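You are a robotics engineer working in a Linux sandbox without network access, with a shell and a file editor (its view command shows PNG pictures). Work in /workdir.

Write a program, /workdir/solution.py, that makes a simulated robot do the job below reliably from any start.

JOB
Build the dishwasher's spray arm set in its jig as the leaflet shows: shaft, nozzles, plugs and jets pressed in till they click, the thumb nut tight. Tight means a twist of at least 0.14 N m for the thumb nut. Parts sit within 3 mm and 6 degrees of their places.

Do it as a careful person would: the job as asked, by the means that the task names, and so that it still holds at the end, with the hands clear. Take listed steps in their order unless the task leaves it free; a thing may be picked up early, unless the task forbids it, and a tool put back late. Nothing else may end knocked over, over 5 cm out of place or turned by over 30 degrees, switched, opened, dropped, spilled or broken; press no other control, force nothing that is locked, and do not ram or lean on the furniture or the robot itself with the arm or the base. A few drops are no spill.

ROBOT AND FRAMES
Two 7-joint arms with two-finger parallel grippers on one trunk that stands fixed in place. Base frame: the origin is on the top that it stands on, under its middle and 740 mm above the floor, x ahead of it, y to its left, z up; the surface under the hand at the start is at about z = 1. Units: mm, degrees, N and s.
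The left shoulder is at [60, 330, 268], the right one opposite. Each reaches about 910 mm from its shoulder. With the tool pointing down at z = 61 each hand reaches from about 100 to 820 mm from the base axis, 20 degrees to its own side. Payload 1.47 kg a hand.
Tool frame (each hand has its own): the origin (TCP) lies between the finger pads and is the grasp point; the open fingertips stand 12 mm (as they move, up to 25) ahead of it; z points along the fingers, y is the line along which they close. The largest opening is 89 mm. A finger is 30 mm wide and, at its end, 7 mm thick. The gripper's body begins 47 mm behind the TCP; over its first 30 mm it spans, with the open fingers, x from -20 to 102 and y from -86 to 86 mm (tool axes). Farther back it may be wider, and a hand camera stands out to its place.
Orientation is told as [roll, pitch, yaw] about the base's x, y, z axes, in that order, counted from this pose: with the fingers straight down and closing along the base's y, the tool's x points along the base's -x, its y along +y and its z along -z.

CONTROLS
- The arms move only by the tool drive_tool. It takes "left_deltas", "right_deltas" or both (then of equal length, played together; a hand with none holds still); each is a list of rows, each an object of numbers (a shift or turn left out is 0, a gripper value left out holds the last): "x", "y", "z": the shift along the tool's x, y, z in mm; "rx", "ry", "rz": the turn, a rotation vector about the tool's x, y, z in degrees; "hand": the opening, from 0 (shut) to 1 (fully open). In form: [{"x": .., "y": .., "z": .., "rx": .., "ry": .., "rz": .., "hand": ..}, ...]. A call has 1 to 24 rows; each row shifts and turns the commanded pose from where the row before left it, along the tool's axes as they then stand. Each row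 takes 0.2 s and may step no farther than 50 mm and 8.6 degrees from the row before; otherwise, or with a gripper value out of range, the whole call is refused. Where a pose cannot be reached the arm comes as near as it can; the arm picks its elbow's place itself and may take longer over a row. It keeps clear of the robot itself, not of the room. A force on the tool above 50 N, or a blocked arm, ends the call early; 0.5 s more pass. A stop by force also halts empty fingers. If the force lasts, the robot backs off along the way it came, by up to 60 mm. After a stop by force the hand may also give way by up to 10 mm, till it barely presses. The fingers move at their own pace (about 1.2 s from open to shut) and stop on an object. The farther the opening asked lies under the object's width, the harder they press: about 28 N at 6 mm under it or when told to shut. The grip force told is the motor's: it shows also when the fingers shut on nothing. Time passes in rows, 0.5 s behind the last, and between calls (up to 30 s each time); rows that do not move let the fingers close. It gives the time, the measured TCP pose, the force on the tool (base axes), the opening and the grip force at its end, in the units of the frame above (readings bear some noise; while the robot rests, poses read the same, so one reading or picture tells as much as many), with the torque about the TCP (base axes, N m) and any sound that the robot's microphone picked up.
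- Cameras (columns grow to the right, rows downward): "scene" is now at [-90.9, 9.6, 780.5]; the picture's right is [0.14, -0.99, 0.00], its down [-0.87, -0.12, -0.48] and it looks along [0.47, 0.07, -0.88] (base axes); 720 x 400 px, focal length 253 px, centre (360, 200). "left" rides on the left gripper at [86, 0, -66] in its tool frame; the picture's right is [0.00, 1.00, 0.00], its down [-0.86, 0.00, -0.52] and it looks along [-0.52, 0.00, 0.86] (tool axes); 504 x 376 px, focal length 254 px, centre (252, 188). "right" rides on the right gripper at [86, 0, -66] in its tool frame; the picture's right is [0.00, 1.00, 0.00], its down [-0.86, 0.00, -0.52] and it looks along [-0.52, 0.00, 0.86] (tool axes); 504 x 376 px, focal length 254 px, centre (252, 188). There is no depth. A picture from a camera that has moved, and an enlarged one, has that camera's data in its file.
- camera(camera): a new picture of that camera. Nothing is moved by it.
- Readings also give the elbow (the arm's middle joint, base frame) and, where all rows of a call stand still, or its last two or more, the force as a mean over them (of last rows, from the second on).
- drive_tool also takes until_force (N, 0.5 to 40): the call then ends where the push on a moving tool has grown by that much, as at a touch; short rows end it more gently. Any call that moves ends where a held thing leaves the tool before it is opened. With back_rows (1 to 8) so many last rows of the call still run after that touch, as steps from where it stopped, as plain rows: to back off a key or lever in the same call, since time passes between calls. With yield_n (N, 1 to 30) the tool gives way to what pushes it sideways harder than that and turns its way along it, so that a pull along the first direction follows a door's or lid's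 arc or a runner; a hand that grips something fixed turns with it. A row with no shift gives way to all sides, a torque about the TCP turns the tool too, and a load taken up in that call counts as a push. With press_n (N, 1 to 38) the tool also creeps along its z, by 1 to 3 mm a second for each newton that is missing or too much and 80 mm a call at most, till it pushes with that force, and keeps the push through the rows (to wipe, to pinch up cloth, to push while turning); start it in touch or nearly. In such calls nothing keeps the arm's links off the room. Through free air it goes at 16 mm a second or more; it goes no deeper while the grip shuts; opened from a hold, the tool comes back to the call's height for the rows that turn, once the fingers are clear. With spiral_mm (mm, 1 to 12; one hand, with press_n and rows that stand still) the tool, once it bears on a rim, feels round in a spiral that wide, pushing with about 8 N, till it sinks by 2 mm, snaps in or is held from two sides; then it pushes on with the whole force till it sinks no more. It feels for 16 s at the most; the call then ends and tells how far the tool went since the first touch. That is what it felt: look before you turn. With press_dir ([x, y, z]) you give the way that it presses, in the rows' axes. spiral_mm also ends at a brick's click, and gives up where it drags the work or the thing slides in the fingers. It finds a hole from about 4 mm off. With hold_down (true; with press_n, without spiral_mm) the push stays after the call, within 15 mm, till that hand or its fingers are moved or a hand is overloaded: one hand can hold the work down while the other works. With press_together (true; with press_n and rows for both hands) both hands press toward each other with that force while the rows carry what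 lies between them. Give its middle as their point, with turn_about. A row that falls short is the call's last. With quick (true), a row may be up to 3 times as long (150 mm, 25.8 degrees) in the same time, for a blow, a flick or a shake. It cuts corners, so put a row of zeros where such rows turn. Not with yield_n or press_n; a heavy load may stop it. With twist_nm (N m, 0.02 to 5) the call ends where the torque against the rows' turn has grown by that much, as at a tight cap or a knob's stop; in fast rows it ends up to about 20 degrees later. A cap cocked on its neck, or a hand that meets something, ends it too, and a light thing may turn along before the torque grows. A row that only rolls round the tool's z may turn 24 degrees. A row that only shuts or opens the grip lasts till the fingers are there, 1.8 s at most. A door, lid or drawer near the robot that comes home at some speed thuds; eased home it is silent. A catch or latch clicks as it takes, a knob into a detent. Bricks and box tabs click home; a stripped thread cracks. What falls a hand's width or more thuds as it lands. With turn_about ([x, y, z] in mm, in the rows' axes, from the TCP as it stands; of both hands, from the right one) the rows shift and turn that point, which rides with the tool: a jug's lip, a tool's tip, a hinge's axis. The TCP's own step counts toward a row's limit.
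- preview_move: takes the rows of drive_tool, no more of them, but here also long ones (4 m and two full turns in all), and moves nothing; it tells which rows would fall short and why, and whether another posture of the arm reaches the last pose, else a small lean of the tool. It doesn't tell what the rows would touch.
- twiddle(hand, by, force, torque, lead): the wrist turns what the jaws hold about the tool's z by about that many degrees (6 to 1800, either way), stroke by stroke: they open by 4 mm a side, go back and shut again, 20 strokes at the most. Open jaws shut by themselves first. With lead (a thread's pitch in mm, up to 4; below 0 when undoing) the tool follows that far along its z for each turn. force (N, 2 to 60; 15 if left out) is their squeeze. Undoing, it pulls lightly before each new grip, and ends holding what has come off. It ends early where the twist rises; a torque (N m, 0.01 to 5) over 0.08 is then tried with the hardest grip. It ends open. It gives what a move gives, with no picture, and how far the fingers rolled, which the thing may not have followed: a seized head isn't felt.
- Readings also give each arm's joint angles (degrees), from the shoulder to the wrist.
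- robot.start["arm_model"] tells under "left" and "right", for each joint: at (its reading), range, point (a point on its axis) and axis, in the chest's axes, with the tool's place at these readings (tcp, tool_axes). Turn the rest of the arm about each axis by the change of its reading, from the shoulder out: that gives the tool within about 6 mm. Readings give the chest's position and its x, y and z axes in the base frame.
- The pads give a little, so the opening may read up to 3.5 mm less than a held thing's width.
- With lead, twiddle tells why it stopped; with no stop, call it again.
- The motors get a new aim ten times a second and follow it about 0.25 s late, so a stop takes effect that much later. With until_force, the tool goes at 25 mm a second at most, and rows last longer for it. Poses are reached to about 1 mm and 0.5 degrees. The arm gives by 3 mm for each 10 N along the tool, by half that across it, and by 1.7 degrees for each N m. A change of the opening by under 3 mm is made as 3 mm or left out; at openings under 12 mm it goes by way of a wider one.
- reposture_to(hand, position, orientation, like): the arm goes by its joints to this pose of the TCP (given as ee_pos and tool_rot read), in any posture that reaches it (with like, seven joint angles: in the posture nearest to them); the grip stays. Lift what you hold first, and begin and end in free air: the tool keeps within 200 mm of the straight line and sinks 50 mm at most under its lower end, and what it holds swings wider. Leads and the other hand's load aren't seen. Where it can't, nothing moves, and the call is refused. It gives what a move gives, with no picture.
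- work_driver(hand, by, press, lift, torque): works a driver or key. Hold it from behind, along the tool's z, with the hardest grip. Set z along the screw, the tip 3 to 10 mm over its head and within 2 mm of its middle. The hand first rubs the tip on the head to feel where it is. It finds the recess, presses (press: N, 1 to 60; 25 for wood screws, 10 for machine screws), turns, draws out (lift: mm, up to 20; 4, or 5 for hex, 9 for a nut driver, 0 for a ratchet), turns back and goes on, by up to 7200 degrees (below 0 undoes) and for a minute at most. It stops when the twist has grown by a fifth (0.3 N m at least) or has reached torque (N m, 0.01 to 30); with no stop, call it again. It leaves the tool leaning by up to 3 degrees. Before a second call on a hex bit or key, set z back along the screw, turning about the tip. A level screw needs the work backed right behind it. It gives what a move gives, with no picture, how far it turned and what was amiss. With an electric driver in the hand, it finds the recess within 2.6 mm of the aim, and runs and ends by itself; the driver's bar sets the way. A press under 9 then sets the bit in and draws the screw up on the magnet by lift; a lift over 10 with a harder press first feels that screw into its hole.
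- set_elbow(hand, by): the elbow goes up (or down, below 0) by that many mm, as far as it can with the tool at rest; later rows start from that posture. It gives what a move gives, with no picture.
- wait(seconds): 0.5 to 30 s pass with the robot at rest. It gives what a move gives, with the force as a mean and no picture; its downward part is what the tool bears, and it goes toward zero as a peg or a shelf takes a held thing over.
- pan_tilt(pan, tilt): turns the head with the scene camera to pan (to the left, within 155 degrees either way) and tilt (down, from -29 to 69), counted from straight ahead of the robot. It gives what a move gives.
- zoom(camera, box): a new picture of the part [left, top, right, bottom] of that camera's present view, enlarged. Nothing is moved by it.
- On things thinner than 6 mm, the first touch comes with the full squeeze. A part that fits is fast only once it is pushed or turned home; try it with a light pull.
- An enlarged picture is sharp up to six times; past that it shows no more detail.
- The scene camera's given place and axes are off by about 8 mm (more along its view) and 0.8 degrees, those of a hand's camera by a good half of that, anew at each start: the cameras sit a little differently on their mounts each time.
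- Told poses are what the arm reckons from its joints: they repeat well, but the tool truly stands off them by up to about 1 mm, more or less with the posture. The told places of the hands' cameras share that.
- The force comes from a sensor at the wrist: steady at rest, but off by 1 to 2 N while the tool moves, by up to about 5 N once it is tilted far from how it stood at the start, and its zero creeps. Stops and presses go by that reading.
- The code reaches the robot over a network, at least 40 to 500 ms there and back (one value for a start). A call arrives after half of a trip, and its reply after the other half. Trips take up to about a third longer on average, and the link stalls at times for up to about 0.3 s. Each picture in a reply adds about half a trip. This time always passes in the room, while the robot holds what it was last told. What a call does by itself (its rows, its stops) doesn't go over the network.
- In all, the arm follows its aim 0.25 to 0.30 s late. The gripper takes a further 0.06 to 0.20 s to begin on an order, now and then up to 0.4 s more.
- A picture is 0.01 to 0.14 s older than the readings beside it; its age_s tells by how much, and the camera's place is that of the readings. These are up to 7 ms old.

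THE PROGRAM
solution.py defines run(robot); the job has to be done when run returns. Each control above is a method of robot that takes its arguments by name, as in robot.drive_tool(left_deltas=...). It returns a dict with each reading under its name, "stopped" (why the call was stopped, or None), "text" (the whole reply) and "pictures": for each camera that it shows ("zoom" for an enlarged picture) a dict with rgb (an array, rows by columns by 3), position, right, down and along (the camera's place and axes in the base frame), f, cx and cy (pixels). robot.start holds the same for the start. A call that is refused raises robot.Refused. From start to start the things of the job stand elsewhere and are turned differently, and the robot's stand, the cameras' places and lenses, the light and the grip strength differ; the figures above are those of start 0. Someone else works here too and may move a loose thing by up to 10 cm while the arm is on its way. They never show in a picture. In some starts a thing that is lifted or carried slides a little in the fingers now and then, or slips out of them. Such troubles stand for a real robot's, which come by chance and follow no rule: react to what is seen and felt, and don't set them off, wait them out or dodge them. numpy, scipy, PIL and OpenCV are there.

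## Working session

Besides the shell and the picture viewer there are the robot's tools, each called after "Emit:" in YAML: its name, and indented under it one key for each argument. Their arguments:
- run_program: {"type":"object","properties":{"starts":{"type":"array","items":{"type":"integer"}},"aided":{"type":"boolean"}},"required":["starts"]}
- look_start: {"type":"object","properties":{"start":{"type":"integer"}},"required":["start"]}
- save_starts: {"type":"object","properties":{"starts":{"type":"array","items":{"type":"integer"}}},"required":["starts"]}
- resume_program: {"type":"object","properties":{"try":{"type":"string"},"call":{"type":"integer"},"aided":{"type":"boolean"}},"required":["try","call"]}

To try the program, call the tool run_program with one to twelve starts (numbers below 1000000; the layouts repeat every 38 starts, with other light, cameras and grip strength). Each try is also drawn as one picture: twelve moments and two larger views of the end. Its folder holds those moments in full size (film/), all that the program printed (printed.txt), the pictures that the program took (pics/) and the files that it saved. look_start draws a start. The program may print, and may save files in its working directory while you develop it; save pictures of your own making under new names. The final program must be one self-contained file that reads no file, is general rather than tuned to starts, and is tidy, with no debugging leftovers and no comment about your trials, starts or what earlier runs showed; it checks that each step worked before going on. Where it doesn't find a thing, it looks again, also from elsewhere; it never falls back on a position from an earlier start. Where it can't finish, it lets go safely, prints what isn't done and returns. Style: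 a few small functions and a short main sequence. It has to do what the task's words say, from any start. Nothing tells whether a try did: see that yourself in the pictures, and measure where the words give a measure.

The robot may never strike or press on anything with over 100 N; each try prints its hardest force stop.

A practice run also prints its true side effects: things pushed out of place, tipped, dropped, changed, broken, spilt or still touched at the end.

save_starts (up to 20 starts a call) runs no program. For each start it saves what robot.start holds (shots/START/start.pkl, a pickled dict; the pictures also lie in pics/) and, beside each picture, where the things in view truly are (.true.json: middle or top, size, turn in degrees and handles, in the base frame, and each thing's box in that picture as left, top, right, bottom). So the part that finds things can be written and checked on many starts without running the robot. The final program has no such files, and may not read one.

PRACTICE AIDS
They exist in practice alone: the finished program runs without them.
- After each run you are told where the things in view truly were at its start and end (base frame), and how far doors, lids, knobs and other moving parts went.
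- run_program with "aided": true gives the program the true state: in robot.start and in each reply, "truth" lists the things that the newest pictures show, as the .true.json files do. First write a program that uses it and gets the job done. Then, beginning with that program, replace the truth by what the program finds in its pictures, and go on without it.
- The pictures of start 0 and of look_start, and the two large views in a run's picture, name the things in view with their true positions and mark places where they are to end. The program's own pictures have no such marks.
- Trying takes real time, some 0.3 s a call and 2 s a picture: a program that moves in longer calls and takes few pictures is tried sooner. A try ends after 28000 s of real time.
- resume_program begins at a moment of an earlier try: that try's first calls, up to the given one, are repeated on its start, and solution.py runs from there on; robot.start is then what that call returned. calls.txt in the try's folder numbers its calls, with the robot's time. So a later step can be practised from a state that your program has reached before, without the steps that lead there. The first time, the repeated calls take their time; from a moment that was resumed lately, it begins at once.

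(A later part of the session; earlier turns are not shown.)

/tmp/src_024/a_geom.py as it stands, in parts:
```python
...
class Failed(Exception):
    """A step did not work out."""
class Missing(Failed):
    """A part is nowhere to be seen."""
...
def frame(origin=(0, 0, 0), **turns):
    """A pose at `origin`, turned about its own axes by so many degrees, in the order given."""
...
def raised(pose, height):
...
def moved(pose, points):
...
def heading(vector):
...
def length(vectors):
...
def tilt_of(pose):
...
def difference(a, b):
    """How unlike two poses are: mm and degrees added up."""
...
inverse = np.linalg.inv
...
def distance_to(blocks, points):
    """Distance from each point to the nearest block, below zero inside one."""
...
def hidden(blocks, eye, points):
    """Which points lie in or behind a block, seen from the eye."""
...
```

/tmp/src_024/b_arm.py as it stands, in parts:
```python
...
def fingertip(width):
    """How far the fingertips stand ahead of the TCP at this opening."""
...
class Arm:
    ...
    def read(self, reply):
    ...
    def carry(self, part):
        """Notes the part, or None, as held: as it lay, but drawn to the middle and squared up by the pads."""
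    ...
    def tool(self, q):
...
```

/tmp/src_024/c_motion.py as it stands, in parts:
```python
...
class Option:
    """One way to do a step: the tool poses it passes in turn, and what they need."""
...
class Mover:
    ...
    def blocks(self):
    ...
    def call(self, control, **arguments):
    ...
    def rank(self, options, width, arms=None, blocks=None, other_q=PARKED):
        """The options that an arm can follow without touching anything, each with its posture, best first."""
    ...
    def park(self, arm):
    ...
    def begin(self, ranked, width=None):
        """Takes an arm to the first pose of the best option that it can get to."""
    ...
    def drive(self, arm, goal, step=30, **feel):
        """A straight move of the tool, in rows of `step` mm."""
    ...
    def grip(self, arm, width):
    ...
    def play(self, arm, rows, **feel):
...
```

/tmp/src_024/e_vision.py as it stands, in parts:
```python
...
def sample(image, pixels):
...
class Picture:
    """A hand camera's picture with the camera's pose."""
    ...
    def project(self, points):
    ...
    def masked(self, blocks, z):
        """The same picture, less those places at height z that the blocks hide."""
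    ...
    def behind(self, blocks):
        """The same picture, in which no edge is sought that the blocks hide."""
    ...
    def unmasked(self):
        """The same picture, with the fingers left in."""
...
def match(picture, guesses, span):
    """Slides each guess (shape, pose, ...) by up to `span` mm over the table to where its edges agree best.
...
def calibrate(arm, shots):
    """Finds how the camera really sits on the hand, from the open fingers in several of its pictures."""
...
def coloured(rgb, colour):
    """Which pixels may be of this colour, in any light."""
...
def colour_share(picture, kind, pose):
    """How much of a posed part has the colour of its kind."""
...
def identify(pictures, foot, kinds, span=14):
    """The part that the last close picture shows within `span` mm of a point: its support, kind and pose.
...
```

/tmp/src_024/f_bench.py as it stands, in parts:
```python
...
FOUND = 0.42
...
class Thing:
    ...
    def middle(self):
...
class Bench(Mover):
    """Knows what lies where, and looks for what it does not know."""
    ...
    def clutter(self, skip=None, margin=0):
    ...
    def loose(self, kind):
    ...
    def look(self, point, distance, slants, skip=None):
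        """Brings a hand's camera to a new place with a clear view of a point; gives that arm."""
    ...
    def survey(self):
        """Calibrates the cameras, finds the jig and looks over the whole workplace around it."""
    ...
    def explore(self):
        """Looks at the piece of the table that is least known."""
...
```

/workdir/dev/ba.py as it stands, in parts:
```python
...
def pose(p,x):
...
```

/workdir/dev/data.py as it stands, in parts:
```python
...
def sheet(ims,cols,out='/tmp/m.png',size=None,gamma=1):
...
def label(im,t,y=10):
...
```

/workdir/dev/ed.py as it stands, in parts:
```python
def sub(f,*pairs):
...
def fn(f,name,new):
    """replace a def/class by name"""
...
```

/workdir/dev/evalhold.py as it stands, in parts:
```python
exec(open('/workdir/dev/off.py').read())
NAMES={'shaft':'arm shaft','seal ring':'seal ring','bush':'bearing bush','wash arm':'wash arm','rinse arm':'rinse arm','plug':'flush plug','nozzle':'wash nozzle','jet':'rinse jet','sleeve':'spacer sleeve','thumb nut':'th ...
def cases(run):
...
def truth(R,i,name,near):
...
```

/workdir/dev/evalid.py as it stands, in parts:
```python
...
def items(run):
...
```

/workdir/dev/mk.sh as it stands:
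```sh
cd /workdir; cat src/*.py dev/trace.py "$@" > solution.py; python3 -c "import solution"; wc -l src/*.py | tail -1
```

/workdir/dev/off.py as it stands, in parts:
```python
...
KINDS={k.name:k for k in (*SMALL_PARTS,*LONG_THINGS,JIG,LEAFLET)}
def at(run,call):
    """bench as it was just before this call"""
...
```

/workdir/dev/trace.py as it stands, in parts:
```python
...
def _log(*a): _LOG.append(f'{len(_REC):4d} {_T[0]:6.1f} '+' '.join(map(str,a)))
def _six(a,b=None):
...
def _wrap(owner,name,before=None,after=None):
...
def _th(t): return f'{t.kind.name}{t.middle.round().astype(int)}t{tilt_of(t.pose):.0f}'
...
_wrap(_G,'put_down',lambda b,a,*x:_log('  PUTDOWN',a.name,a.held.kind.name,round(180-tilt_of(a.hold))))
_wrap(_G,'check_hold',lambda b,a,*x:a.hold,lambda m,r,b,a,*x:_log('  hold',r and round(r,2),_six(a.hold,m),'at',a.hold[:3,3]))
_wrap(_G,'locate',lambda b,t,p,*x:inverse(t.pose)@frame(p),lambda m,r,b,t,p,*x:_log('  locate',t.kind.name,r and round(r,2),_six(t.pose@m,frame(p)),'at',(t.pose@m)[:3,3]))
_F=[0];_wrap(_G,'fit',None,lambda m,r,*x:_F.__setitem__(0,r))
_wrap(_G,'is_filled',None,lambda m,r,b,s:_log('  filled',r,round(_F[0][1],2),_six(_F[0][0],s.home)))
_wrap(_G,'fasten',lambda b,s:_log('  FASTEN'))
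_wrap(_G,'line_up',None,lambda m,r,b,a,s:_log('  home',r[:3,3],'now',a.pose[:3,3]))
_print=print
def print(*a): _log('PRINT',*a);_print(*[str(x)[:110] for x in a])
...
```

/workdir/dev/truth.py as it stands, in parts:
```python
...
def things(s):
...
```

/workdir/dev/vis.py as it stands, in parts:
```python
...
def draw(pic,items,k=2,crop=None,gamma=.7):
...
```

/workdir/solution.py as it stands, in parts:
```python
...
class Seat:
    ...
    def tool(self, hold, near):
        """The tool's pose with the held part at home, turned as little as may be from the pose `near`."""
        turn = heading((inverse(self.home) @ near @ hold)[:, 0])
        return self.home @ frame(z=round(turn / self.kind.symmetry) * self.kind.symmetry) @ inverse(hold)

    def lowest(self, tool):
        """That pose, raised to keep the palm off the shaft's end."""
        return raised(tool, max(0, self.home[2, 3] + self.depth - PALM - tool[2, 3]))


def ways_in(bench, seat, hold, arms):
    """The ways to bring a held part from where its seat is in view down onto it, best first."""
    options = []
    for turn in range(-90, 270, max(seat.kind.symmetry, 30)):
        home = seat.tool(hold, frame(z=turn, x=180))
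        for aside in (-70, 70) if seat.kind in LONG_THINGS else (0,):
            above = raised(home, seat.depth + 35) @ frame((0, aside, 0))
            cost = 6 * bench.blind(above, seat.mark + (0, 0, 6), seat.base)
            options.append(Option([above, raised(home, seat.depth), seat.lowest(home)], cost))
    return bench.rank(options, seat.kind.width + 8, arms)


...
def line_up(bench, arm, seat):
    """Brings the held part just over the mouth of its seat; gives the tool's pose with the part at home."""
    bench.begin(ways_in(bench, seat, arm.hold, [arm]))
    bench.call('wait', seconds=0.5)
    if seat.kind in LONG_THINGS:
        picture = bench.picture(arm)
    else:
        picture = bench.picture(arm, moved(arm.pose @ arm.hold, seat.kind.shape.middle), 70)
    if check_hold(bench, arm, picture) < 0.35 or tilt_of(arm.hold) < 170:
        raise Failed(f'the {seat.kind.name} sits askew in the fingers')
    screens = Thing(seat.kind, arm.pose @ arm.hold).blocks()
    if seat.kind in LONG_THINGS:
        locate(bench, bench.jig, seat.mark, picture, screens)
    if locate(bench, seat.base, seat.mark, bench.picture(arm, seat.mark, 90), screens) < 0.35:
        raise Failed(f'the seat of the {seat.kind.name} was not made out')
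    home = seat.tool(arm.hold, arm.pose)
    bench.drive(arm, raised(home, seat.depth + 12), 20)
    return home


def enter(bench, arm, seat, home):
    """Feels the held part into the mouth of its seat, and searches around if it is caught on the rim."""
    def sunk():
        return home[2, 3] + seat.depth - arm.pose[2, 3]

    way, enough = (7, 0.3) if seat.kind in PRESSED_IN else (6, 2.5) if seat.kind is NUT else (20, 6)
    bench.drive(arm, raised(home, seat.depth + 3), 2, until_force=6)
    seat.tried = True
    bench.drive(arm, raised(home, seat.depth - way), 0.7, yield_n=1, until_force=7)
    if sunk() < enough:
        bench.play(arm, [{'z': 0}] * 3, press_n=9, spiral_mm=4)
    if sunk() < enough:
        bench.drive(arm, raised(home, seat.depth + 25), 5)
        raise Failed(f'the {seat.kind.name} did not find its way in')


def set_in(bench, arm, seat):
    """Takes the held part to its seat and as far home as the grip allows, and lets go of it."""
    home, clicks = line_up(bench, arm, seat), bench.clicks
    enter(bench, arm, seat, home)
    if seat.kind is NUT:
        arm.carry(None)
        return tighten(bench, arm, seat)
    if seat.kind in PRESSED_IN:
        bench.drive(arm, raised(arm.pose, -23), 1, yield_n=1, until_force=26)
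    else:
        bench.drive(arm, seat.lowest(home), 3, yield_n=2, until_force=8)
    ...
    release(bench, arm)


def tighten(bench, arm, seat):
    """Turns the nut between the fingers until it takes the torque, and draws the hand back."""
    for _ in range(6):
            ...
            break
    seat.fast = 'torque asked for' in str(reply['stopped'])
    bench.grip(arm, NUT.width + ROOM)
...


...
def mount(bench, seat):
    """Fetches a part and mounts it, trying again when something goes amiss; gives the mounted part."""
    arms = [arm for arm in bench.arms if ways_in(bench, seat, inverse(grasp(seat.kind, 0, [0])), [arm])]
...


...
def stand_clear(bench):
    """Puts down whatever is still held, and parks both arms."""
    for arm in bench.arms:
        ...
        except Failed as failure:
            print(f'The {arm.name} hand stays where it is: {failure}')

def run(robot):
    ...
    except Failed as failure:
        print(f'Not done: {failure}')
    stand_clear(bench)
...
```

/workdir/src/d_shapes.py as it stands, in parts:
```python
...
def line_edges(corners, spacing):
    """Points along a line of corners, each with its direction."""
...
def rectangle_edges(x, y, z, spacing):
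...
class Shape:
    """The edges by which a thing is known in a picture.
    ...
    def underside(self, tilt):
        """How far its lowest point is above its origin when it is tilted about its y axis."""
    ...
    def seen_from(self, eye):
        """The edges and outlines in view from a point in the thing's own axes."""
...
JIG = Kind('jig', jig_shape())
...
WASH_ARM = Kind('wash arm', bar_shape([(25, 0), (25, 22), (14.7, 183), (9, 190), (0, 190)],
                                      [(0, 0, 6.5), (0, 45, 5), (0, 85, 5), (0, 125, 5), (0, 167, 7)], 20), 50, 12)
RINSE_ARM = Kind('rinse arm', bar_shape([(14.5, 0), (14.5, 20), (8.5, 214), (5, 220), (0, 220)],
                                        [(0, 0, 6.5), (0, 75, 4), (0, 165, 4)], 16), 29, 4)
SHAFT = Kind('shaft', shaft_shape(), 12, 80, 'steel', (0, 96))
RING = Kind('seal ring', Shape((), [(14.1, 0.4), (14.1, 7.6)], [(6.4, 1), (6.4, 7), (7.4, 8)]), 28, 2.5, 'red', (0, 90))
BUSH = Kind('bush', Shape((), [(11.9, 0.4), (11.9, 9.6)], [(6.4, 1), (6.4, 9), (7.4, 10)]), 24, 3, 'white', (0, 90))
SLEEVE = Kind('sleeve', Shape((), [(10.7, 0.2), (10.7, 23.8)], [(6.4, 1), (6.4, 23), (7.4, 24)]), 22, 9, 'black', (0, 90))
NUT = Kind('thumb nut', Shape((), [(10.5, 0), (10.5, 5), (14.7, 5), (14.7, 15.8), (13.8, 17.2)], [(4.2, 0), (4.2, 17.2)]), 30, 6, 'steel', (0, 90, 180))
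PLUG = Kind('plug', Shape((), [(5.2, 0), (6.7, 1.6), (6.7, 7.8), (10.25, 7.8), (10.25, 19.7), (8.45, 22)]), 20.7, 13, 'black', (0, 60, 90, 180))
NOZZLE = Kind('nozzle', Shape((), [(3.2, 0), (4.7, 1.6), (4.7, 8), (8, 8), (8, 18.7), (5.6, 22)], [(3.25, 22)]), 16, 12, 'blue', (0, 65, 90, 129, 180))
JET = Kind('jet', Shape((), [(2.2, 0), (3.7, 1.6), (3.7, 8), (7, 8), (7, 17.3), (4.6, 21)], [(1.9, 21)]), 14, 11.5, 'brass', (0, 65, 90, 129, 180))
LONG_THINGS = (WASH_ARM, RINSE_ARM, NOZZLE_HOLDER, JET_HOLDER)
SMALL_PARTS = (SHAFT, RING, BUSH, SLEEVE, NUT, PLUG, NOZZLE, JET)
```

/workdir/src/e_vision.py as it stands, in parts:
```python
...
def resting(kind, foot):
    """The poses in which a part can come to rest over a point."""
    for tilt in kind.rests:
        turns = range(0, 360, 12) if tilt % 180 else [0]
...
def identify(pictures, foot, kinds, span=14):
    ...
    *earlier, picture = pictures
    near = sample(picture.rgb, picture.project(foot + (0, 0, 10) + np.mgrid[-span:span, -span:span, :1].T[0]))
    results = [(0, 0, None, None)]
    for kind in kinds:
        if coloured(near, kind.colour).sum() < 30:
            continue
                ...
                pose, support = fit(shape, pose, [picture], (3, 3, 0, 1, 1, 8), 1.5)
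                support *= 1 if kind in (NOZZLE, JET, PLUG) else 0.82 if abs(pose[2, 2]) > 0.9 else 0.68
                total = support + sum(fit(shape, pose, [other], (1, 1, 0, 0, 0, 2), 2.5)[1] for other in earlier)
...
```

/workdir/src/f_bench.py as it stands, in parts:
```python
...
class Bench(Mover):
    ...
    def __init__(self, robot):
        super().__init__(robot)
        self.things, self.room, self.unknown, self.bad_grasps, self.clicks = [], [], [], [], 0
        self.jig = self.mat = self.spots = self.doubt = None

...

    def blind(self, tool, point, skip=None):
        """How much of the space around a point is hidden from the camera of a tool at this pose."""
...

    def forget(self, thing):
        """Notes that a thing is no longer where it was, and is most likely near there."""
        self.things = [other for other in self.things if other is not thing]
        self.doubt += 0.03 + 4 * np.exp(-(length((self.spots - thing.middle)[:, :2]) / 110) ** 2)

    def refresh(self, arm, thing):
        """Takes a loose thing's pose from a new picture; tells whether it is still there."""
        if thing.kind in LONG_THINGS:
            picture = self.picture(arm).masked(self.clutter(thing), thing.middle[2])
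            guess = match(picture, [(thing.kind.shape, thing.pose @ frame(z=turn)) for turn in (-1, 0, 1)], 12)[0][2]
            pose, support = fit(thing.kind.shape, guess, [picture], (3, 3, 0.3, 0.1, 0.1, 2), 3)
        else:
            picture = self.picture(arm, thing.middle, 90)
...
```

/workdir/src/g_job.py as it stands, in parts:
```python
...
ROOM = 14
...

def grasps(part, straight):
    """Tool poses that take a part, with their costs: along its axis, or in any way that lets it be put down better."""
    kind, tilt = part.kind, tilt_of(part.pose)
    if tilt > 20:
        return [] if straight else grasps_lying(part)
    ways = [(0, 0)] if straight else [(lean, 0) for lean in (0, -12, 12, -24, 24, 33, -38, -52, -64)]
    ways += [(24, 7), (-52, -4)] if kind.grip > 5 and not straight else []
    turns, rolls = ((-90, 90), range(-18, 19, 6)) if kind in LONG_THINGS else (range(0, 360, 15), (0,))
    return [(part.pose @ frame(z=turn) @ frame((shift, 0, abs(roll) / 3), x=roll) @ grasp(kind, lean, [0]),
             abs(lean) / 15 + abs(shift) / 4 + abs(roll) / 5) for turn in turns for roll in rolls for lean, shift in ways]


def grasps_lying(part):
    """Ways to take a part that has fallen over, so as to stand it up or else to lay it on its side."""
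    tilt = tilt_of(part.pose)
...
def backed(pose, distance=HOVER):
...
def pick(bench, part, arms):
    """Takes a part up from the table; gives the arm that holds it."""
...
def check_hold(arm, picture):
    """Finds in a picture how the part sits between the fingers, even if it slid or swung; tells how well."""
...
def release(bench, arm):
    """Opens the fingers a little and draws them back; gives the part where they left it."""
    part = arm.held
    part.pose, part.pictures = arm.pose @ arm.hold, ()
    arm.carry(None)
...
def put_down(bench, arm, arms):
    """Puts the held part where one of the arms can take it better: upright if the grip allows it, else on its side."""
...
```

```bash
cd /workdir && cat > /tmp/c.py <<'EOF'
__name__='x'
exec(open('/workdir/dev/evalhold.py').read())
ims=[]
for run in '024_0 024_2 024_13 024_15 024_18 024_24'.split():
    b0,R=at(run,0);st=rec(run)[0]
    for a in b0.arms: a.read(st);calibrate(a,[st['pictures'][a.name]])
    cur,place,n=next(cases(run))
    b,R=at(run,n);i=[a.held is not None for a in b.arms].index(True);a=b.arms[i];a.camera_error=b0.arms[i].camera_error
    p=list(R[n][2]['pictures'].values())[0];p=Picture(a,dict(p,rgb=cv2.imdecode(p['rgb'],1))).unmasked()
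    h0=a.hold;s=check_hold(a,p);print(run,round(s,2),(a.hold-h0)[:3,3],round(tilt_of(a.hold),1),truth(R,n,cur,a.pose[:3,3]),(a.pose@a.hold)[:3,3])
    ims.append(label(draw(p,[(SHAFT.shape,p.tool@a.hold)],2)[100:700,200:800],run))
sheet(ims,3)
EOF
python /tmp/c.py | sed "s/'box[^]]*]//"
```

```text
024_0 0.81 [-5.4 -0.4  7.7] 176.7 {'name': 'arm shaft', 'centre': [369.0, 126.0, 123.0], 'size': [30.0, 30.0, 123.0], 'yaw': 90.0, 'tilt': 1, 'foot_top_z': [61.0, 185.0]} [366.3 122.   53.3]
024_2 0.62 [ 0.9  0.  -0. ] 179.8 {'name': 'arm shaft', 'centre': [370.0, 327.0, 122.0], 'size': [30.0, 30.0, 123.0], 'yaw': 176.0, 'tilt': 1, 'foot_top_z': [60.0, 184.0]} [369.7 326.3  60.7]
024_13 0.76 [-4.5  0.2  6.4] 176.9 {'name': 'arm shaft', 'centre': [319.0, 31.0, 123.0], 'size': [30.0, 30.0, 123.0], 'yaw': -90.0, 'tilt': 1, 'foot_top_z': [61.0, 185.0]} [318.6  27.2  54.7]
024_15 0.59 [ 0.9 -0.5  0. ] 178.7 {'name': 'arm shaft', 'centre': [371.0, 80.0, 123.0], 'size': [30.0, 30.0, 123.0], 'yaw': 0.0, 'tilt': 1, 'foot_top_z': [61.0, 185.0]} [372.2  81.6  61.2]
024_18 0.76 [ 0.8 -0.2  0.4] 179.5 {'name': 'arm shaft', 'centre': [369.0, 179.0, 123.0], 'size': [30.0, 30.0, 123.0], 'yaw': 3.0, 'tilt': 0, 'foot_top_z': [61.0, 185.0]} [369.7 179.4  60.4]
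024_24 0.84 [ 1.2  0.3 -0. ] 178.3 {'name': 'arm shaft', 'centre': [370.0, 30.0, 123.0], 'size': [30.0, 30.0, 123.0], 'yaw': 90.0, 'tilt': 1, 'foot_top_z': [61.0, 185.0]} [368.8  28.4  60.9]
```

View /tmp/m.png

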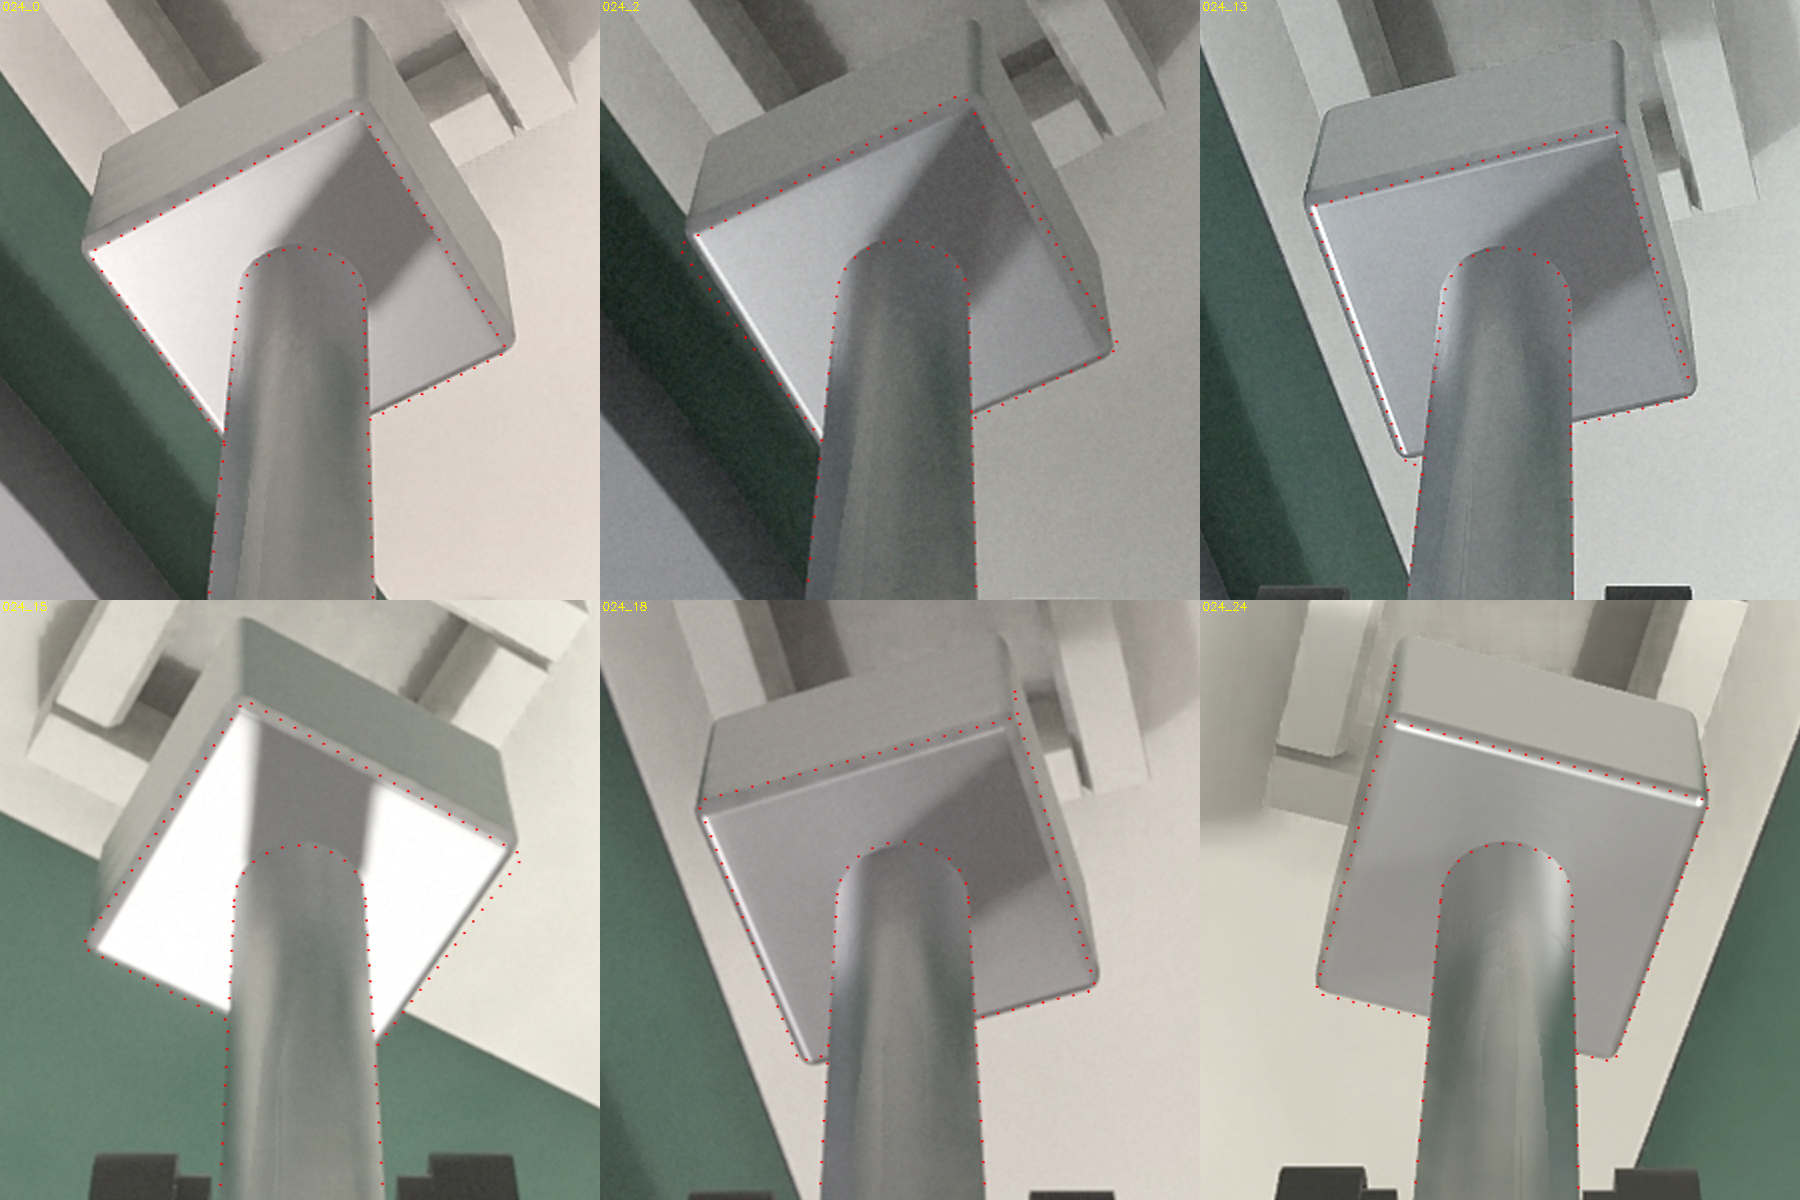

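```bash
cd /workdir && python - <<'EOF'
import sys;sys.path.insert(0,'dev')
from ed import *
fn('d_','shaft_shape','''
def shaft_shape():
    edges = [rectangle_edges(14.6, 14.6, 0, 1.5), rectangle_edges(14.3, 14.3, 20, 1.5)]
    edges += [line_edges([(x, y, 0), (x, y, 20)], 1.5) for x in (-14.6, 14.6) for y in (-14.6, 14.6)]
    return Shape(edges, [(6, 20), (6, 106), (4, 108), (4, 121.5), (3, 123)],
                 boxes=[((-14.6, -14.6, 0), (14.6, 14.6, 20))], middle=15)
''')
EOF
python /tmp/b.py 0.75 | head -2; python /tmp/c.py | sed "s/'box[^]]*]//; s/'name.*'yaw/yaw/"
```

```text
0.75
   shaft 6 [0.8 0.8 0.4 1.3] [0.  0.5 1.4 0.5]
024_0 0.79 [ 1.1 -0.1 -0. ] 178.5 {yaw': 90.0, 'tilt': 1, 'foot_top_z': [61.0, 185.0]} [369.8 127.4  61. ]
024_2 0.73 [ 1.1 -0.   0. ] 179.5 {yaw': 176.0, 'tilt': 1, 'foot_top_z': [60.0, 184.0]} [369.8 326.4  60.7]
024_13 0.77 [ 0.8  0.5 -0. ] 178.8 {yaw': -90.0, 'tilt': 1, 'foot_top_z': [61.0, 185.0]} [320.3  32.2  61.1]
024_15 0.79 [ 1.  -0.5  0. ] 178.6 {yaw': 0.0, 'tilt': 1, 'foot_top_z': [61.0, 185.0]} [372.3  81.7  61.2]
024_18 0.76 [ 0.5  0.  -0. ] 179.5 {yaw': 3.0, 'tilt': 0, 'foot_top_z': [61.0, 185.0]} [369.8 179.1  60.8]
024_24 0.78 [ 1.9  0.3 -1.4] 178.7 {yaw': 90.0, 'tilt': 1, 'foot_top_z': [61.0, 185.0]} [369.   27.6  62.3]
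```

```bash
cd /workdir && python - <<'EOF'
import sys;sys.path.insert(0,'dev')
from ed import *
sub('d_','SMALL_PARTS = (SHAFT, RING, BUSH, SLEEVE, NUT, PLUG, NOZZLE, JET)','STEMMED = (PLUG, NOZZLE, JET)\nSMALL_PARTS = (SHAFT, RING, BUSH, SLEEVE, NUT, *STEMMED)')
sub('e_','''    """The poses in which a part can come to rest over a point."""
    for tilt in kind.rests:''','''    """The poses in which a part can come to rest over a point; on a thing with holes it may lean in one."""
    for tilt in (*kind.rests, 30) if kind in STEMMED and foot[2] > 15 else kind.rests:''',
 'kind in (NOZZLE, JET, PLUG) else','kind in STEMMED else',
 '''    near = sample(picture.rgb, picture.project(foot + (0, 0, 10) + np.mgrid[-span:span, -span:span, :1].T[0]))
''','''    near = picture.project(foot + (0, 0, 10) + np.mgrid[-span:span, -span:span, :1].T[0])
''','if coloured(near, kind.colour).sum() < 30:','if np.sum(coloured(sample(picture.rgb, near), kind.colour) * sample(picture.clear, near)) < 30:')
fn('f_','foot','''
    def flat_things(self):
        return [thing for thing in self.things if thing.kind in (JIG, *LONG_THINGS)]

    def ledges(self):
        """Points along the tops of the jig, the bars and the holders, where a dropped part may land."""
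        return [moved(thing.pose, (0, y, thing.kind.shape.middle[2])) for thing in self.flat_things()
                for y in (-50, 50, -150, 150) if abs(y) < thing.kind.shape.edges[:, 1].max()]

    def foot(self, point):
        """The point under this one, on the table, on the mat or on top of a flat thing."""
        tops = [thing.middle[2] for thing in self.flat_things()
                if distance_to(thing.blocks(), np.array([*point[:2], thing.middle[2] - 1])) < 0]
        return np.array([*point[:2], max([2.0 * (distance_to([self.mat], point) < 0), *(z for z in tops if z < point[2] - 2)])])
''')
fn('f_','find','''
    def search(self, ledge, kind):
        """Looks for a dropped part around a point on top of a flat thing."""
        picture = self.picture(self.look(ledge + (0, 0, 10), 260, (25, 40, 10)), ledge, 140)
        known = [each for thing in self.things if thing.kind in SMALL_PARTS for each in thing.blocks(1)]
        support, _, pose = identify([picture.masked(known, ledge[2])], ledge, [kind], 60)
        if support > FOUND + 0.04 and abs(self.foot(moved(pose, kind.shape.middle))[2] - ledge[2]) < 1:
            self.things.append(Thing(kind, pose, (picture,)))
            self.suspects = []

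    def find(self, kind):
        """A loose part of this kind: first one that lies in the way, then one that stands near the hand at work."""
        for tries in range(24):
            while self.suspects and kind in SMALL_PARTS:
                self.search(self.suspects.pop(0), kind)
            if self.loose(kind):
                hand = min((arm.pose[:3, 3] for arm in self.arms), key=lambda place: place[2])
                return min(self.loose(kind), key=lambda thing: (self.foot(thing.middle)[2] < 5,
                                                                length(thing.middle - hand) + 10 * tilt_of(thing.pose)))
            self.explore()
            self.suspects = self.ledges() if tries % 8 == 6 and not self.loose(kind) else []
        raise Missing(f'no {kind.name} was found')
''')
fn('f_','forget','''
    def forget(self, thing):
        """Notes that a thing is no longer where it was, and is most likely near there."""
        def away(points):
            return length((points - thing.middle)[..., :2])

        self.things = [other for other in self.things if other is not thing]
        self.doubt += 0.03 + 4 * np.exp(-(away(self.spots) / 110) ** 2)
        self.suspects = sorted((ledge for ledge in self.ledges() if away(ledge) < 110 and ledge[2] < thing.middle[2] - 3), key=away)
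''')
sub('f_','''        self.things, self.room, self.unknown, self.bad_grasps, self.clicks = [], [], [], [], 0
''','''        self.things, self.room, self.unknown, self.suspects, self.bad_grasps, self.clicks = [], [], [], [], [], 0
''','''            guess = match(picture, [(thing.kind.shape, thing.pose @ frame(z=turn)) for turn in (-1, 0, 1)], 12)[0][2]
            pose, support = fit(thing.kind.shape, guess, [picture], (3, 3, 0.3, 0.1, 0.1, 2), 3)
''','''            level = frame(self.foot(thing.middle), z=heading(thing.pose[:, 0]))
            guess = match(picture, [(thing.kind.shape, level @ frame(z=turn)) for turn in (-1, 0, 1)], 12)[0][2]
            pose, support = fit(thing.kind.shape, guess, [picture], (3, 3, 1, 0.3, 0.3, 2), 3)
''')
fn('g_','grasp','''
def grasp(kind, lean=0, tilts=(0,), roll=0):
    """The tool's pose in a part's axes, leaning so far and clear of the table at each tilt of the part.

    Rolled sideways, the fingers go as low as they can.
    """
    pad = frame((0, 0, 5 if roll else kind.grip + 5), x=roll) @ frame(y=lean, x=180)
    corners = [(x, y, 0) for x in (-10, 10) for y in (-kind.width / 2 - 10, kind.width / 2 + 10)]
    for tilt in tilts:
        up = frame(y=tilt)[2, :3]
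        pad[:3, 3] += max(0, 6.5 + kind.shape.underside(tilt) - min(moved(pad, corners) @ up)) * up
    return pad @ frame((0, 0, 5 - fingertip(kind.width)))
''')
fn('g_','grasps','''
def grasps(part, straight):
    """Tool poses that take a part, with their costs: along its axis, or in any way that lets it be put down better."""
    kind = part.kind
    if tilt_of(part.pose) > 20:
        return [] if straight else grasps_lying(part)
    ways = [(0, 0)] if straight else [(lean, 0) for lean in (0, -12, 12, -24, 24, 33, -38, -52, -64)]
    ways += [(24, 7), (-52, -4)] if kind.grip > 5 and not straight else []
    most = 0 if straight else {WASH_ARM: 12, RINSE_ARM: 18}.get(kind, 0)
    return [(part.pose @ frame(z=turn) @ frame((shift, 0, 0)) @ grasp(kind, lean, roll=roll),
             abs(lean) / 15 + abs(shift) / 4 + (roll / 8) ** 2)
            for turn in ((-90, 90) if kind in LONG_THINGS else range(0, 360, 15))
            for roll in range(-most, most + 1, 6) for lean, shift in ways]
''')
EOF
cat > src/h_mount.py <<'EOF'
# ---------------------------------------------------------------- mounting

PRESSED_IN = (SHAFT, *STEMMED)
NUT_TORQUE = 0.22
NUT_LEAD = 1.25
# The shaft's end meets the palm when it is this far behind the TCP.
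PALM = 42.5


@dataclass
class Seat:
    """Where a kind of part belongs in the axes of the thing that takes it, and how far it slides in or on."""
    kind: Kind
    base: Thing
    place: tuple
    depth: float
    tried: bool = False
    fast: bool = False

    @property
    def home(self):
        return self.base.pose @ frame(self.place)

    @property
    def mark(self):
        """The point to aim by: the mouth of a hole, or the middle of what is free of the shaft."""
        return moved(self.home, (0, 0, self.depth if self.kind in PRESSED_IN else self.depth / 2))

    def tool(self, hold, near):
        """The tool's pose with the held part at home, turned as little as may be from the pose `near`."""
        turn = heading((inverse(self.home) @ near @ hold)[:, 0])
        return self.home @ frame(z=round(turn / self.kind.symmetry) * self.kind.symmetry) @ inverse(hold)

    def lowest(self, tool):
        """That pose, raised to keep the palm off the shaft's end."""
        return raised(tool, max(0, self.home[2, 3] + self.depth - PALM - tool[2, 3]))


def ways_in(bench, seat, hold, arms):
    """The ways to bring a held part from where its seat is in view down onto it, best first."""
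    options = []
    for turn in range(-90, 270, max(seat.kind.symmetry, 30)):
        home = seat.tool(hold, frame(z=turn, x=180))
        for aside in (-70, 70) if seat.kind in LONG_THINGS else (0,):
            above = raised(home, seat.depth + 35) @ frame((0, aside, 0))
            cost = 6 * bench.blind(above, seat.mark + (0, 0, 6), seat.base)
            options.append(Option([above, raised(home, seat.depth), seat.lowest(home)], cost))
    return bench.rank(options, seat.kind.width + 8, arms)


def locate(bench, seat, picture, part, extent):
    """Corrects the place of the jig and all in it by the edges near a seat that the part leaves in view."""
    origin, edges = frame(seat.mark * (1, 1, 0)), []
    for thing in [seat.base] if seat.kind in PRESSED_IN else [thing for thing in bench.things if thing.mounted]:
        own = thing.kind.shape.seen_from(moved(inverse(thing.pose), picture.eye))
        points = moved(thing.pose, own[:, :3])
        keep = (length(points - seat.mark) < extent) & ~hidden(bench.clutter(thing, -0.5) + part.blocks(), picture.eye, points)
        edges += list(np.hstack([points - origin[:3, 3], own[:, 3:] @ thing.pose[:3, :3].T])[keep])
    if not edges:
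        return False
    shape = Shape(edges, middle=seat.mark[2])
    slack = (2, 2, 0.05, 0, 0, seat.kind in PRESSED_IN or extent > 200)
    fits = [fit(shape, pose, [picture], slack, 3) for pose in (origin, match(picture, [(shape, origin)], 10)[0][2])]
    pose, support = max(fits, key=lambda result: result[1] - 0.01 * difference(result[0], origin))
    for thing in bench.things:
        if thing.mounted and support > 0.35:
            thing.pose = pose @ inverse(origin) @ thing.pose
    return support > 0.35


def line_up(bench, arm, seat):
    """Brings the held part just over the mouth of its seat; gives the tool's pose with the part at home."""
    bench.begin(ways_in(bench, seat, arm.hold, [arm]))
    bench.call('wait', seconds=0.5)
    part = Thing(seat.kind, arm.pose @ arm.hold)
    picture = bench.portrait(arm, part)
    if check_hold(arm, picture) < 0.35 or tilt_of(arm.hold) < 170:
        raise Failed(f'the {seat.kind.name} sits askew in the fingers')
    if seat.kind in LONG_THINGS:
        locate(bench, seat, picture, part, 250)
    if not locate(bench, seat, bench.picture(arm, seat.mark, 90), part, 45 + seat.depth / 2):
        raise Failed(f'the seat of the {seat.kind.name} was not made out')
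    home = seat.tool(arm.hold, arm.pose)
    bench.drive(arm, raised(home, seat.depth + 12), 20)
    bench.drive(arm, raised(home, seat.depth + 3), 2, until_force=6)
    return home


def sunk(arm, seat):
    """How far the held part is in its hole or on the shaft."""
    return seat.home[2, 3] + seat.depth - (arm.pose @ arm.hold)[2, 3]


def press_in(bench, arm, seat, home):
    """Pushes the held part into its hole; tells whether it clicked, or is at least seen to stand in the hole."""
    clicks = bench.clicks
    bench.drive(arm, raised(home, seat.depth - 7), 0.7, yield_n=1, until_force=7)
    if sunk(arm, seat) < -2.5:
        return False
    bench.drive(arm, raised(arm.pose, -23), 1, yield_n=1, until_force=26)
    seat.fast = bench.clicks > clicks
    if not seat.fast:
        check_hold(arm, bench.picture(arm, seat.mark + (0, 0, 8), 70).behind(seat.base.blocks()))
    return seat.fast or (tilt_of(arm.pose @ arm.hold) < 10 and sunk(arm, seat) > 0.5)


def slide_on(bench, arm, seat, home):
    """Lowers the held part onto the shaft, feeling round if it bears on the end; tells whether it went on."""
    way, enough = (6, 2.5) if seat.kind is NUT else (20, 6)
    bench.drive(arm, raised(home, seat.depth - way), 0.7, yield_n=1, until_force=7)
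    if sunk(arm, seat) < enough:
        bench.play(arm, [{'z': 0}] * 3, press_n=9, spiral_mm=4)
    if sunk(arm, seat) > enough and seat.kind is not NUT:
        bench.drive(arm, seat.lowest(raised(arm.pose, sunk(arm, seat) - seat.depth)), 3, yield_n=2, until_force=8)
    return sunk(arm, seat) > enough


def tighten(bench, arm, seat):
    """Turns the nut between the fingers until it takes the torque, and draws the hand back."""
    arm.carry(None)
    for _ in range(6):
        reply = bench.call('twiddle', hand=arm.name, by=1800, force=15, torque=NUT_TORQUE, lead=NUT_LEAD)
        if reply['stopped'] or arm.pose[2, 3] < (seat.home @ grasp(NUT))[2, 3] - 3:
            break
    seat.fast = 'torque asked for' in str(reply['stopped'])
    bench.grip(arm, NUT.width + ROOM)
    bench.drive(arm, backed(arm.pose), 20)


def set_in(bench, arm, seat):
    """Takes the held part to its seat and as far home as the grip allows, and lets go of it."""
    seat.tried = True
    home = line_up(bench, arm, seat)
    if not (press_in if seat.kind in PRESSED_IN else slide_on)(bench, arm, seat, home):
        bench.drive(arm, raised(arm.pose, 35), 5)
        raise Failed(f'the {seat.kind.name} did not find its way in')
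    if seat.kind is NUT:
        tighten(bench, arm, seat)
    else:
        release(bench, arm)


def is_in(bench, seat, short=0):
    """Looks, from up to three sides, whether the part is in its seat, at most about `short` mm from home."""
    kind = seat.kind
    for _ in range(3):
        part = Thing(kind, seat.home)
        arm = bench.look(part.middle + (0, 0, 8), 300 if kind in LONG_THINGS else 230, (40, 30, 50, 20), seat.base)
        picture = bench.portrait(arm, part)
        locate(bench, seat, picture, part, 250 if kind in LONG_THINGS else 45 + seat.depth / 2)
        view = picture.behind(bench.clutter(margin=-0.5))
        guess = match(view, [(kind.shape, raised(seat.home, height)) for height in range(12)], 1)[0][2]
        pose, support = fit(kind.shape, guess, [view], (0.2, 0.2, 2, 1, 1, 1), 2)
        if support > FOUND and colour_share(view, kind, pose) > 0.35 and length((pose - seat.home)[:3, 3]) < short + 4:
            return True
    return False


def come_down(bench, seat, tool, width):
    """Lowers an empty hand onto a seat till it touches, or is at the pose `tool` in the part's axes; gives the arm."""
    poses = [seat.home @ frame(z=turn) @ tool for turn in range(0, 360, 30)]
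    option = bench.begin(bench.rank([Option([raised(pose, seat.depth + 15), seat.lowest(pose)]) for pose in poses], width), width)
    bench.drive(option.arm, option.poses[1], 1, until_force=8)
    return option.arm


def push_home(bench, seat):
    """Pushes a part down with the fingertips, shut or astride the shaft; tells whether it is home then."""
    width, clicks = 0 if seat.kind in PRESSED_IN else 18, bench.clicks
    arm = come_down(bench, seat, frame((0, 0, seat.kind.shape.height + fingertip(width)), x=180), width)
    if seat.kind in PRESSED_IN:
        bench.play(arm, [{'z': 0}] * 12, press_n=33)
    bench.drive(arm, raised(arm.pose, 75), 15)
    return bench.clicks > clicks or is_in(bench, seat)


def settle(bench, seat):
    """Makes sure of a part that was let go at its seat and helps it home if need be; tells whether it is there."""
    if seat.kind in PRESSED_IN:
        return seat.fast or (is_in(bench, seat, seat.depth) and push_home(bench, seat))
    if seat.kind is not NUT:
        return is_in(bench, seat) or push_home(bench, seat)
    if not seat.fast and is_in(bench, seat, seat.depth):
        tighten(bench, come_down(bench, seat, raised(grasp(NUT), 6), NUT.width + ROOM), seat)
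    return seat.fast and is_in(bench, seat)


def attempt(bench, seat, arms):
    """One go at filling a seat with one of these arms; tells whether it is filled now."""
    for arm in bench.arms:
        if arm.held:
            seat.tried = False
            put_down(bench, arm, arms)
    if not seat.tried:
        arm = pick(bench, bench.find(seat.kind), arms)
        if arm not in arms or min(tilt_of(arm.pose), tilt_of(arm.hold)) < 173:
            return False
        set_in(bench, arm, seat)
    if not settle(bench, seat):
        seat.tried = False
        bench.forget(Thing(seat.kind, raised(seat.home, seat.depth)))
        raise Failed(f'the {seat.kind.name} is not in its seat')
    return True


def mount(bench, seat):
    """Fetches a part and mounts it, trying again when something goes amiss; gives the mounted part."""
    arms = [arm for arm in bench.arms if ways_in(bench, seat, inverse(grasp(seat.kind)), [arm])]
    bench.setbacks = 0
    for _ in range(16):
        try:
            if attempt(bench, seat, arms):
                bench.things.append(Thing(seat.kind, seat.home, mounted=True))
                return bench.things[-1]
        except Failed as failure:
            print(f'Setback: {failure}')
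            bench.setbacks += 1
            if isinstance(failure, Missing):
                break
    raise Failed(f'the {seat.kind.name} and the parts after it are not mounted')


def build(bench):
    def stack(kind, height):
        return mount(bench, Seat(kind, shaft, (0, 0, height), SHAFT.shape.height - height))

    def fill(kind, bar, holes):
        for hole in holes:
            mount(bench, Seat(kind, bar, (0, hole, bar.kind.shape.height - 8), 8))

    shaft = mount(bench, Seat(SHAFT, bench.jig, (0, 0, 14), 12))
    stack(RING, 20)
    stack(BUSH, 28)
    wash_arm = stack(WASH_ARM, 38)
    fill(PLUG, wash_arm, (-167, 167))
    fill(NOZZLE, wash_arm, (-45, 45, -85, 85, -125, 125))
    stack(SLEEVE, 58)
    rinse_arm = stack(RINSE_ARM, 82)
    fill(JET, rinse_arm, (-75, -165, 75, 165))
    stack(BUSH, 98)
    stack(NUT, 108)


def stand_clear(bench):
    """Puts down whatever is still held, and parks both arms."""
    for arm in bench.arms:
        try:
            if arm.held:
                put_down(bench, arm, bench.arms)
            bench.park(arm)
        except Failed as failure:
            print(f'The {arm.name} hand stays where it is: {failure}')


def run(robot):
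    bench = Bench(robot)
    try:
        bench.survey()
        build(bench)
    except Failed as failure:
        print(f'Not done: {failure}')
    stand_clear(bench)
EOF
python - <<'EOF'
import sys;sys.path.insert(0,'/workdir/dev')
from ed import *
sub('f_','''    def blind(self''','''    def portrait(self, arm, thing):
        return self.picture(arm) if thing.kind in LONG_THINGS else self.picture(arm, thing.middle, 75)

    def blind(self''')
sub('/workdir/dev/trace.py',
"""_wrap(_G,'check_hold',lambda b,a,*x:a.hold,lambda m,r,b,a,*x:""","""_wrap(_G,'check_hold',lambda a,*x:a.hold,lambda m,r,a,*x:""",
"""_wrap(_G,'locate',lambda b,t,p,*x:inverse(t.pose)@frame(p),lambda m,r,b,t,p,*x:_log('  locate',t.kind.name,r and round(r,2),_six(t.pose@m,frame(p)),'at',(t.pose@m)[:3,3]))
_F=[0];_wrap(_G,'fit',None,lambda m,r,*x:_F.__setitem__(0,r))
_wrap(_G,'is_filled',None,lambda m,r,b,s:_log('  filled',r,round(_F[0][1],2),_six(_F[0][0],s.home)))
_wrap(_G,'fasten',lambda b,s:_log('  FASTEN'))
""","""_F=[];_wrap(_G,'fit',None,lambda m,r,*x:_F.append(r))
_wrap(_G,'locate',lambda b,s,*x:s.home,lambda m,r,b,s,*x:_log('  locate',r,round(_F[-2][1],2),round(_F[-1][1],2),_six(s.home,m),'at',s.home[:3,3]))
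_wrap(_G,'is_in',None,lambda m,r,b,s,*x:_log('  is_in',r,round(_F[-1][1],2),_six(_F[-1][0],s.home)))
_wrap(_G,'come_down',lambda b,s,*x:_log('  COMEDOWN'))
_wrap(Bench,'search',lambda b,*x:len(b.things),lambda m,r,b,p,k:_log('SEARCH',p,k.name,*[_th(t) for t in b.things[m:]]))
""")
EOF
sh dev/mk.sh
cat > dev/evalaim.py <<'EOF'
__name__='x'
exec(open('/workdir/dev/evalhold.py').read())
import collections
D=collections.defaultdict(list)
H={'seal ring':20,'wash arm':38,'sleeve':58,'rinse arm':82,'thumb nut':108}
_fit=fit;F=[]
def fit(*a): F.append(_fit(*a));return F[-1]
for run in sys.argv[1:]:
    b0,R=at(run,0);st=rec(run)[0]
    for a in b0.arms: a.read(st);calibrate(a,[st['pictures'][a.name]])
    for cur,place,n in cases(run):
        b,R=at(run,n);i=[a.held is not None for a in b.arms].index(True);a=b.arms[i];a.camera_error=b0.arms[i].camera_error;k=KINDS[cur]
        def P(n): p=list(R[n][2]['pictures'].values())[0];return Picture(a,dict(p,rgb=cv2.imdecode(p['rgb'],1)))
        M=lambda k:[t for t in b.things if t.kind is k and t.mounted]
        if k is SHAFT: seat=Seat(k,b.jig,place,12)
        elif k in STEMMED: seat=Seat(k,M(RINSE_ARM if k is JET else WASH_ARM)[0],place,8)
        else: h=H.get(cur,98 if M(BUSH) else 28);seat=Seat(k,M(SHAFT)[0],(0,0,h),123-h)
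        part=Thing(k,a.pose@a.hold);s=check_hold(a,P(n));h0=seat.home
        if k in LONG_THINGS: locate(b,seat,P(n),part,250)
        ok=locate(b,seat,P(n+1),part,45+seat.depth/2);sup=max(F[-1][1],F[-2][1])
        m=[j for j in range(n+2,n+9) if 'yield_n' in R[j][1]]
        if not m: print(run,n,cur,ok,sup,(seat.home-h0)[:3,3]);continue
        e=at(run,m[-1]+1)[0].arms[i].pose;d=((e@a.hold)[:3,3]-seat.home[:3,3])*(1,1,0)@e[:3,:3]
        D[cur].append((d[0],d[1],s,sup))
        if abs(d[:2]).max()>1.3 or sup<.5: print(run,n,cur,d[:2],round(sup,2),(seat.home-h0)[:3,3])
np.set_printoptions(precision=2)
for k,v in D.items(): print('  ',k,len(v),np.median(v,0),np.std(v,0)[:2])
EOF
python dev/evalaim.py 024_0 024_2 024_13 024_15 024_18 024_24
```

```text
 1444 total
024_0 86 shaft [ 8.6 -0.1] 0.56 [ 1.9  2.4 -0. ]
024_0 113 seal ring [-1.4 -0.2] 0.72 [-0.2  1.  -0. ]
024_0 158 wash arm True 0.7428682220450673 [ 0.3 -2.   0. ]
024_2 108 seal ring [3.3 0.2] 0.71 [ 0.4  0.3 -0. ]
024_13 395 rinse arm [2. 0.] 0.69 [ 0.6 -0.  -0. ]
024_13 574 bush [-2.1 -0.2] 0.53 [ 0.7  0.1 -0. ]
024_15 103 shaft [4.4 0.8] 0.58 [-0.8  0.3 -0. ]
024_15 410 sleeve [ 0.7 -0.1] 0.5 [ 1.1 -0.4  0. ]
024_18 391 sleeve [-1.5 -0.4] 0.61 [ 0.5 -0.  -0. ]
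024_18 455 jet [-4.9  0.5] 0.76 [ 0.3 -1.   0. ]
024_18 490 jet [6.5 6.2] 0.72 [-0.3 -0.9  0. ]
024_18 609 jet [-1.6  0.1] 0.75 [ 4.1 -1.9 -0. ]
024_24 121 shaft [2.9 0.6] 0.72 [-0.4  0.1 -0. ]
   shaft 6 [1.85 0.22 0.78 0.6 ] [3.21 0.42]
   seal ring 6 [-0.63 -0.01  0.69  0.72] [1.57 0.36]
   bush 7 [-0.22 -0.16  0.72  0.68] [0.87 0.32]
   wash arm 3 [-0.33 -0.4   0.8   0.71] [0.54 0.04]
   plug 6 [-0.27 -0.71  0.72  0.89] [0.68 0.51]
   nozzle 18 [-0.1  -0.01  0.65  0.89] [0.52 0.31]
   sleeve 3 [-0.14 -0.07  0.82  0.61] [0.9  0.24]
   rinse arm 3 [ 0.43 -0.05  0.63  0.56] [0.82 0.15]
   jet 13 [-0.23  0.06  0.63  0.77] [2.34 1.69]
   thumb nut 2 [ 0.46 -0.56  0.75  0.7 ] [0.19 0.11]
```

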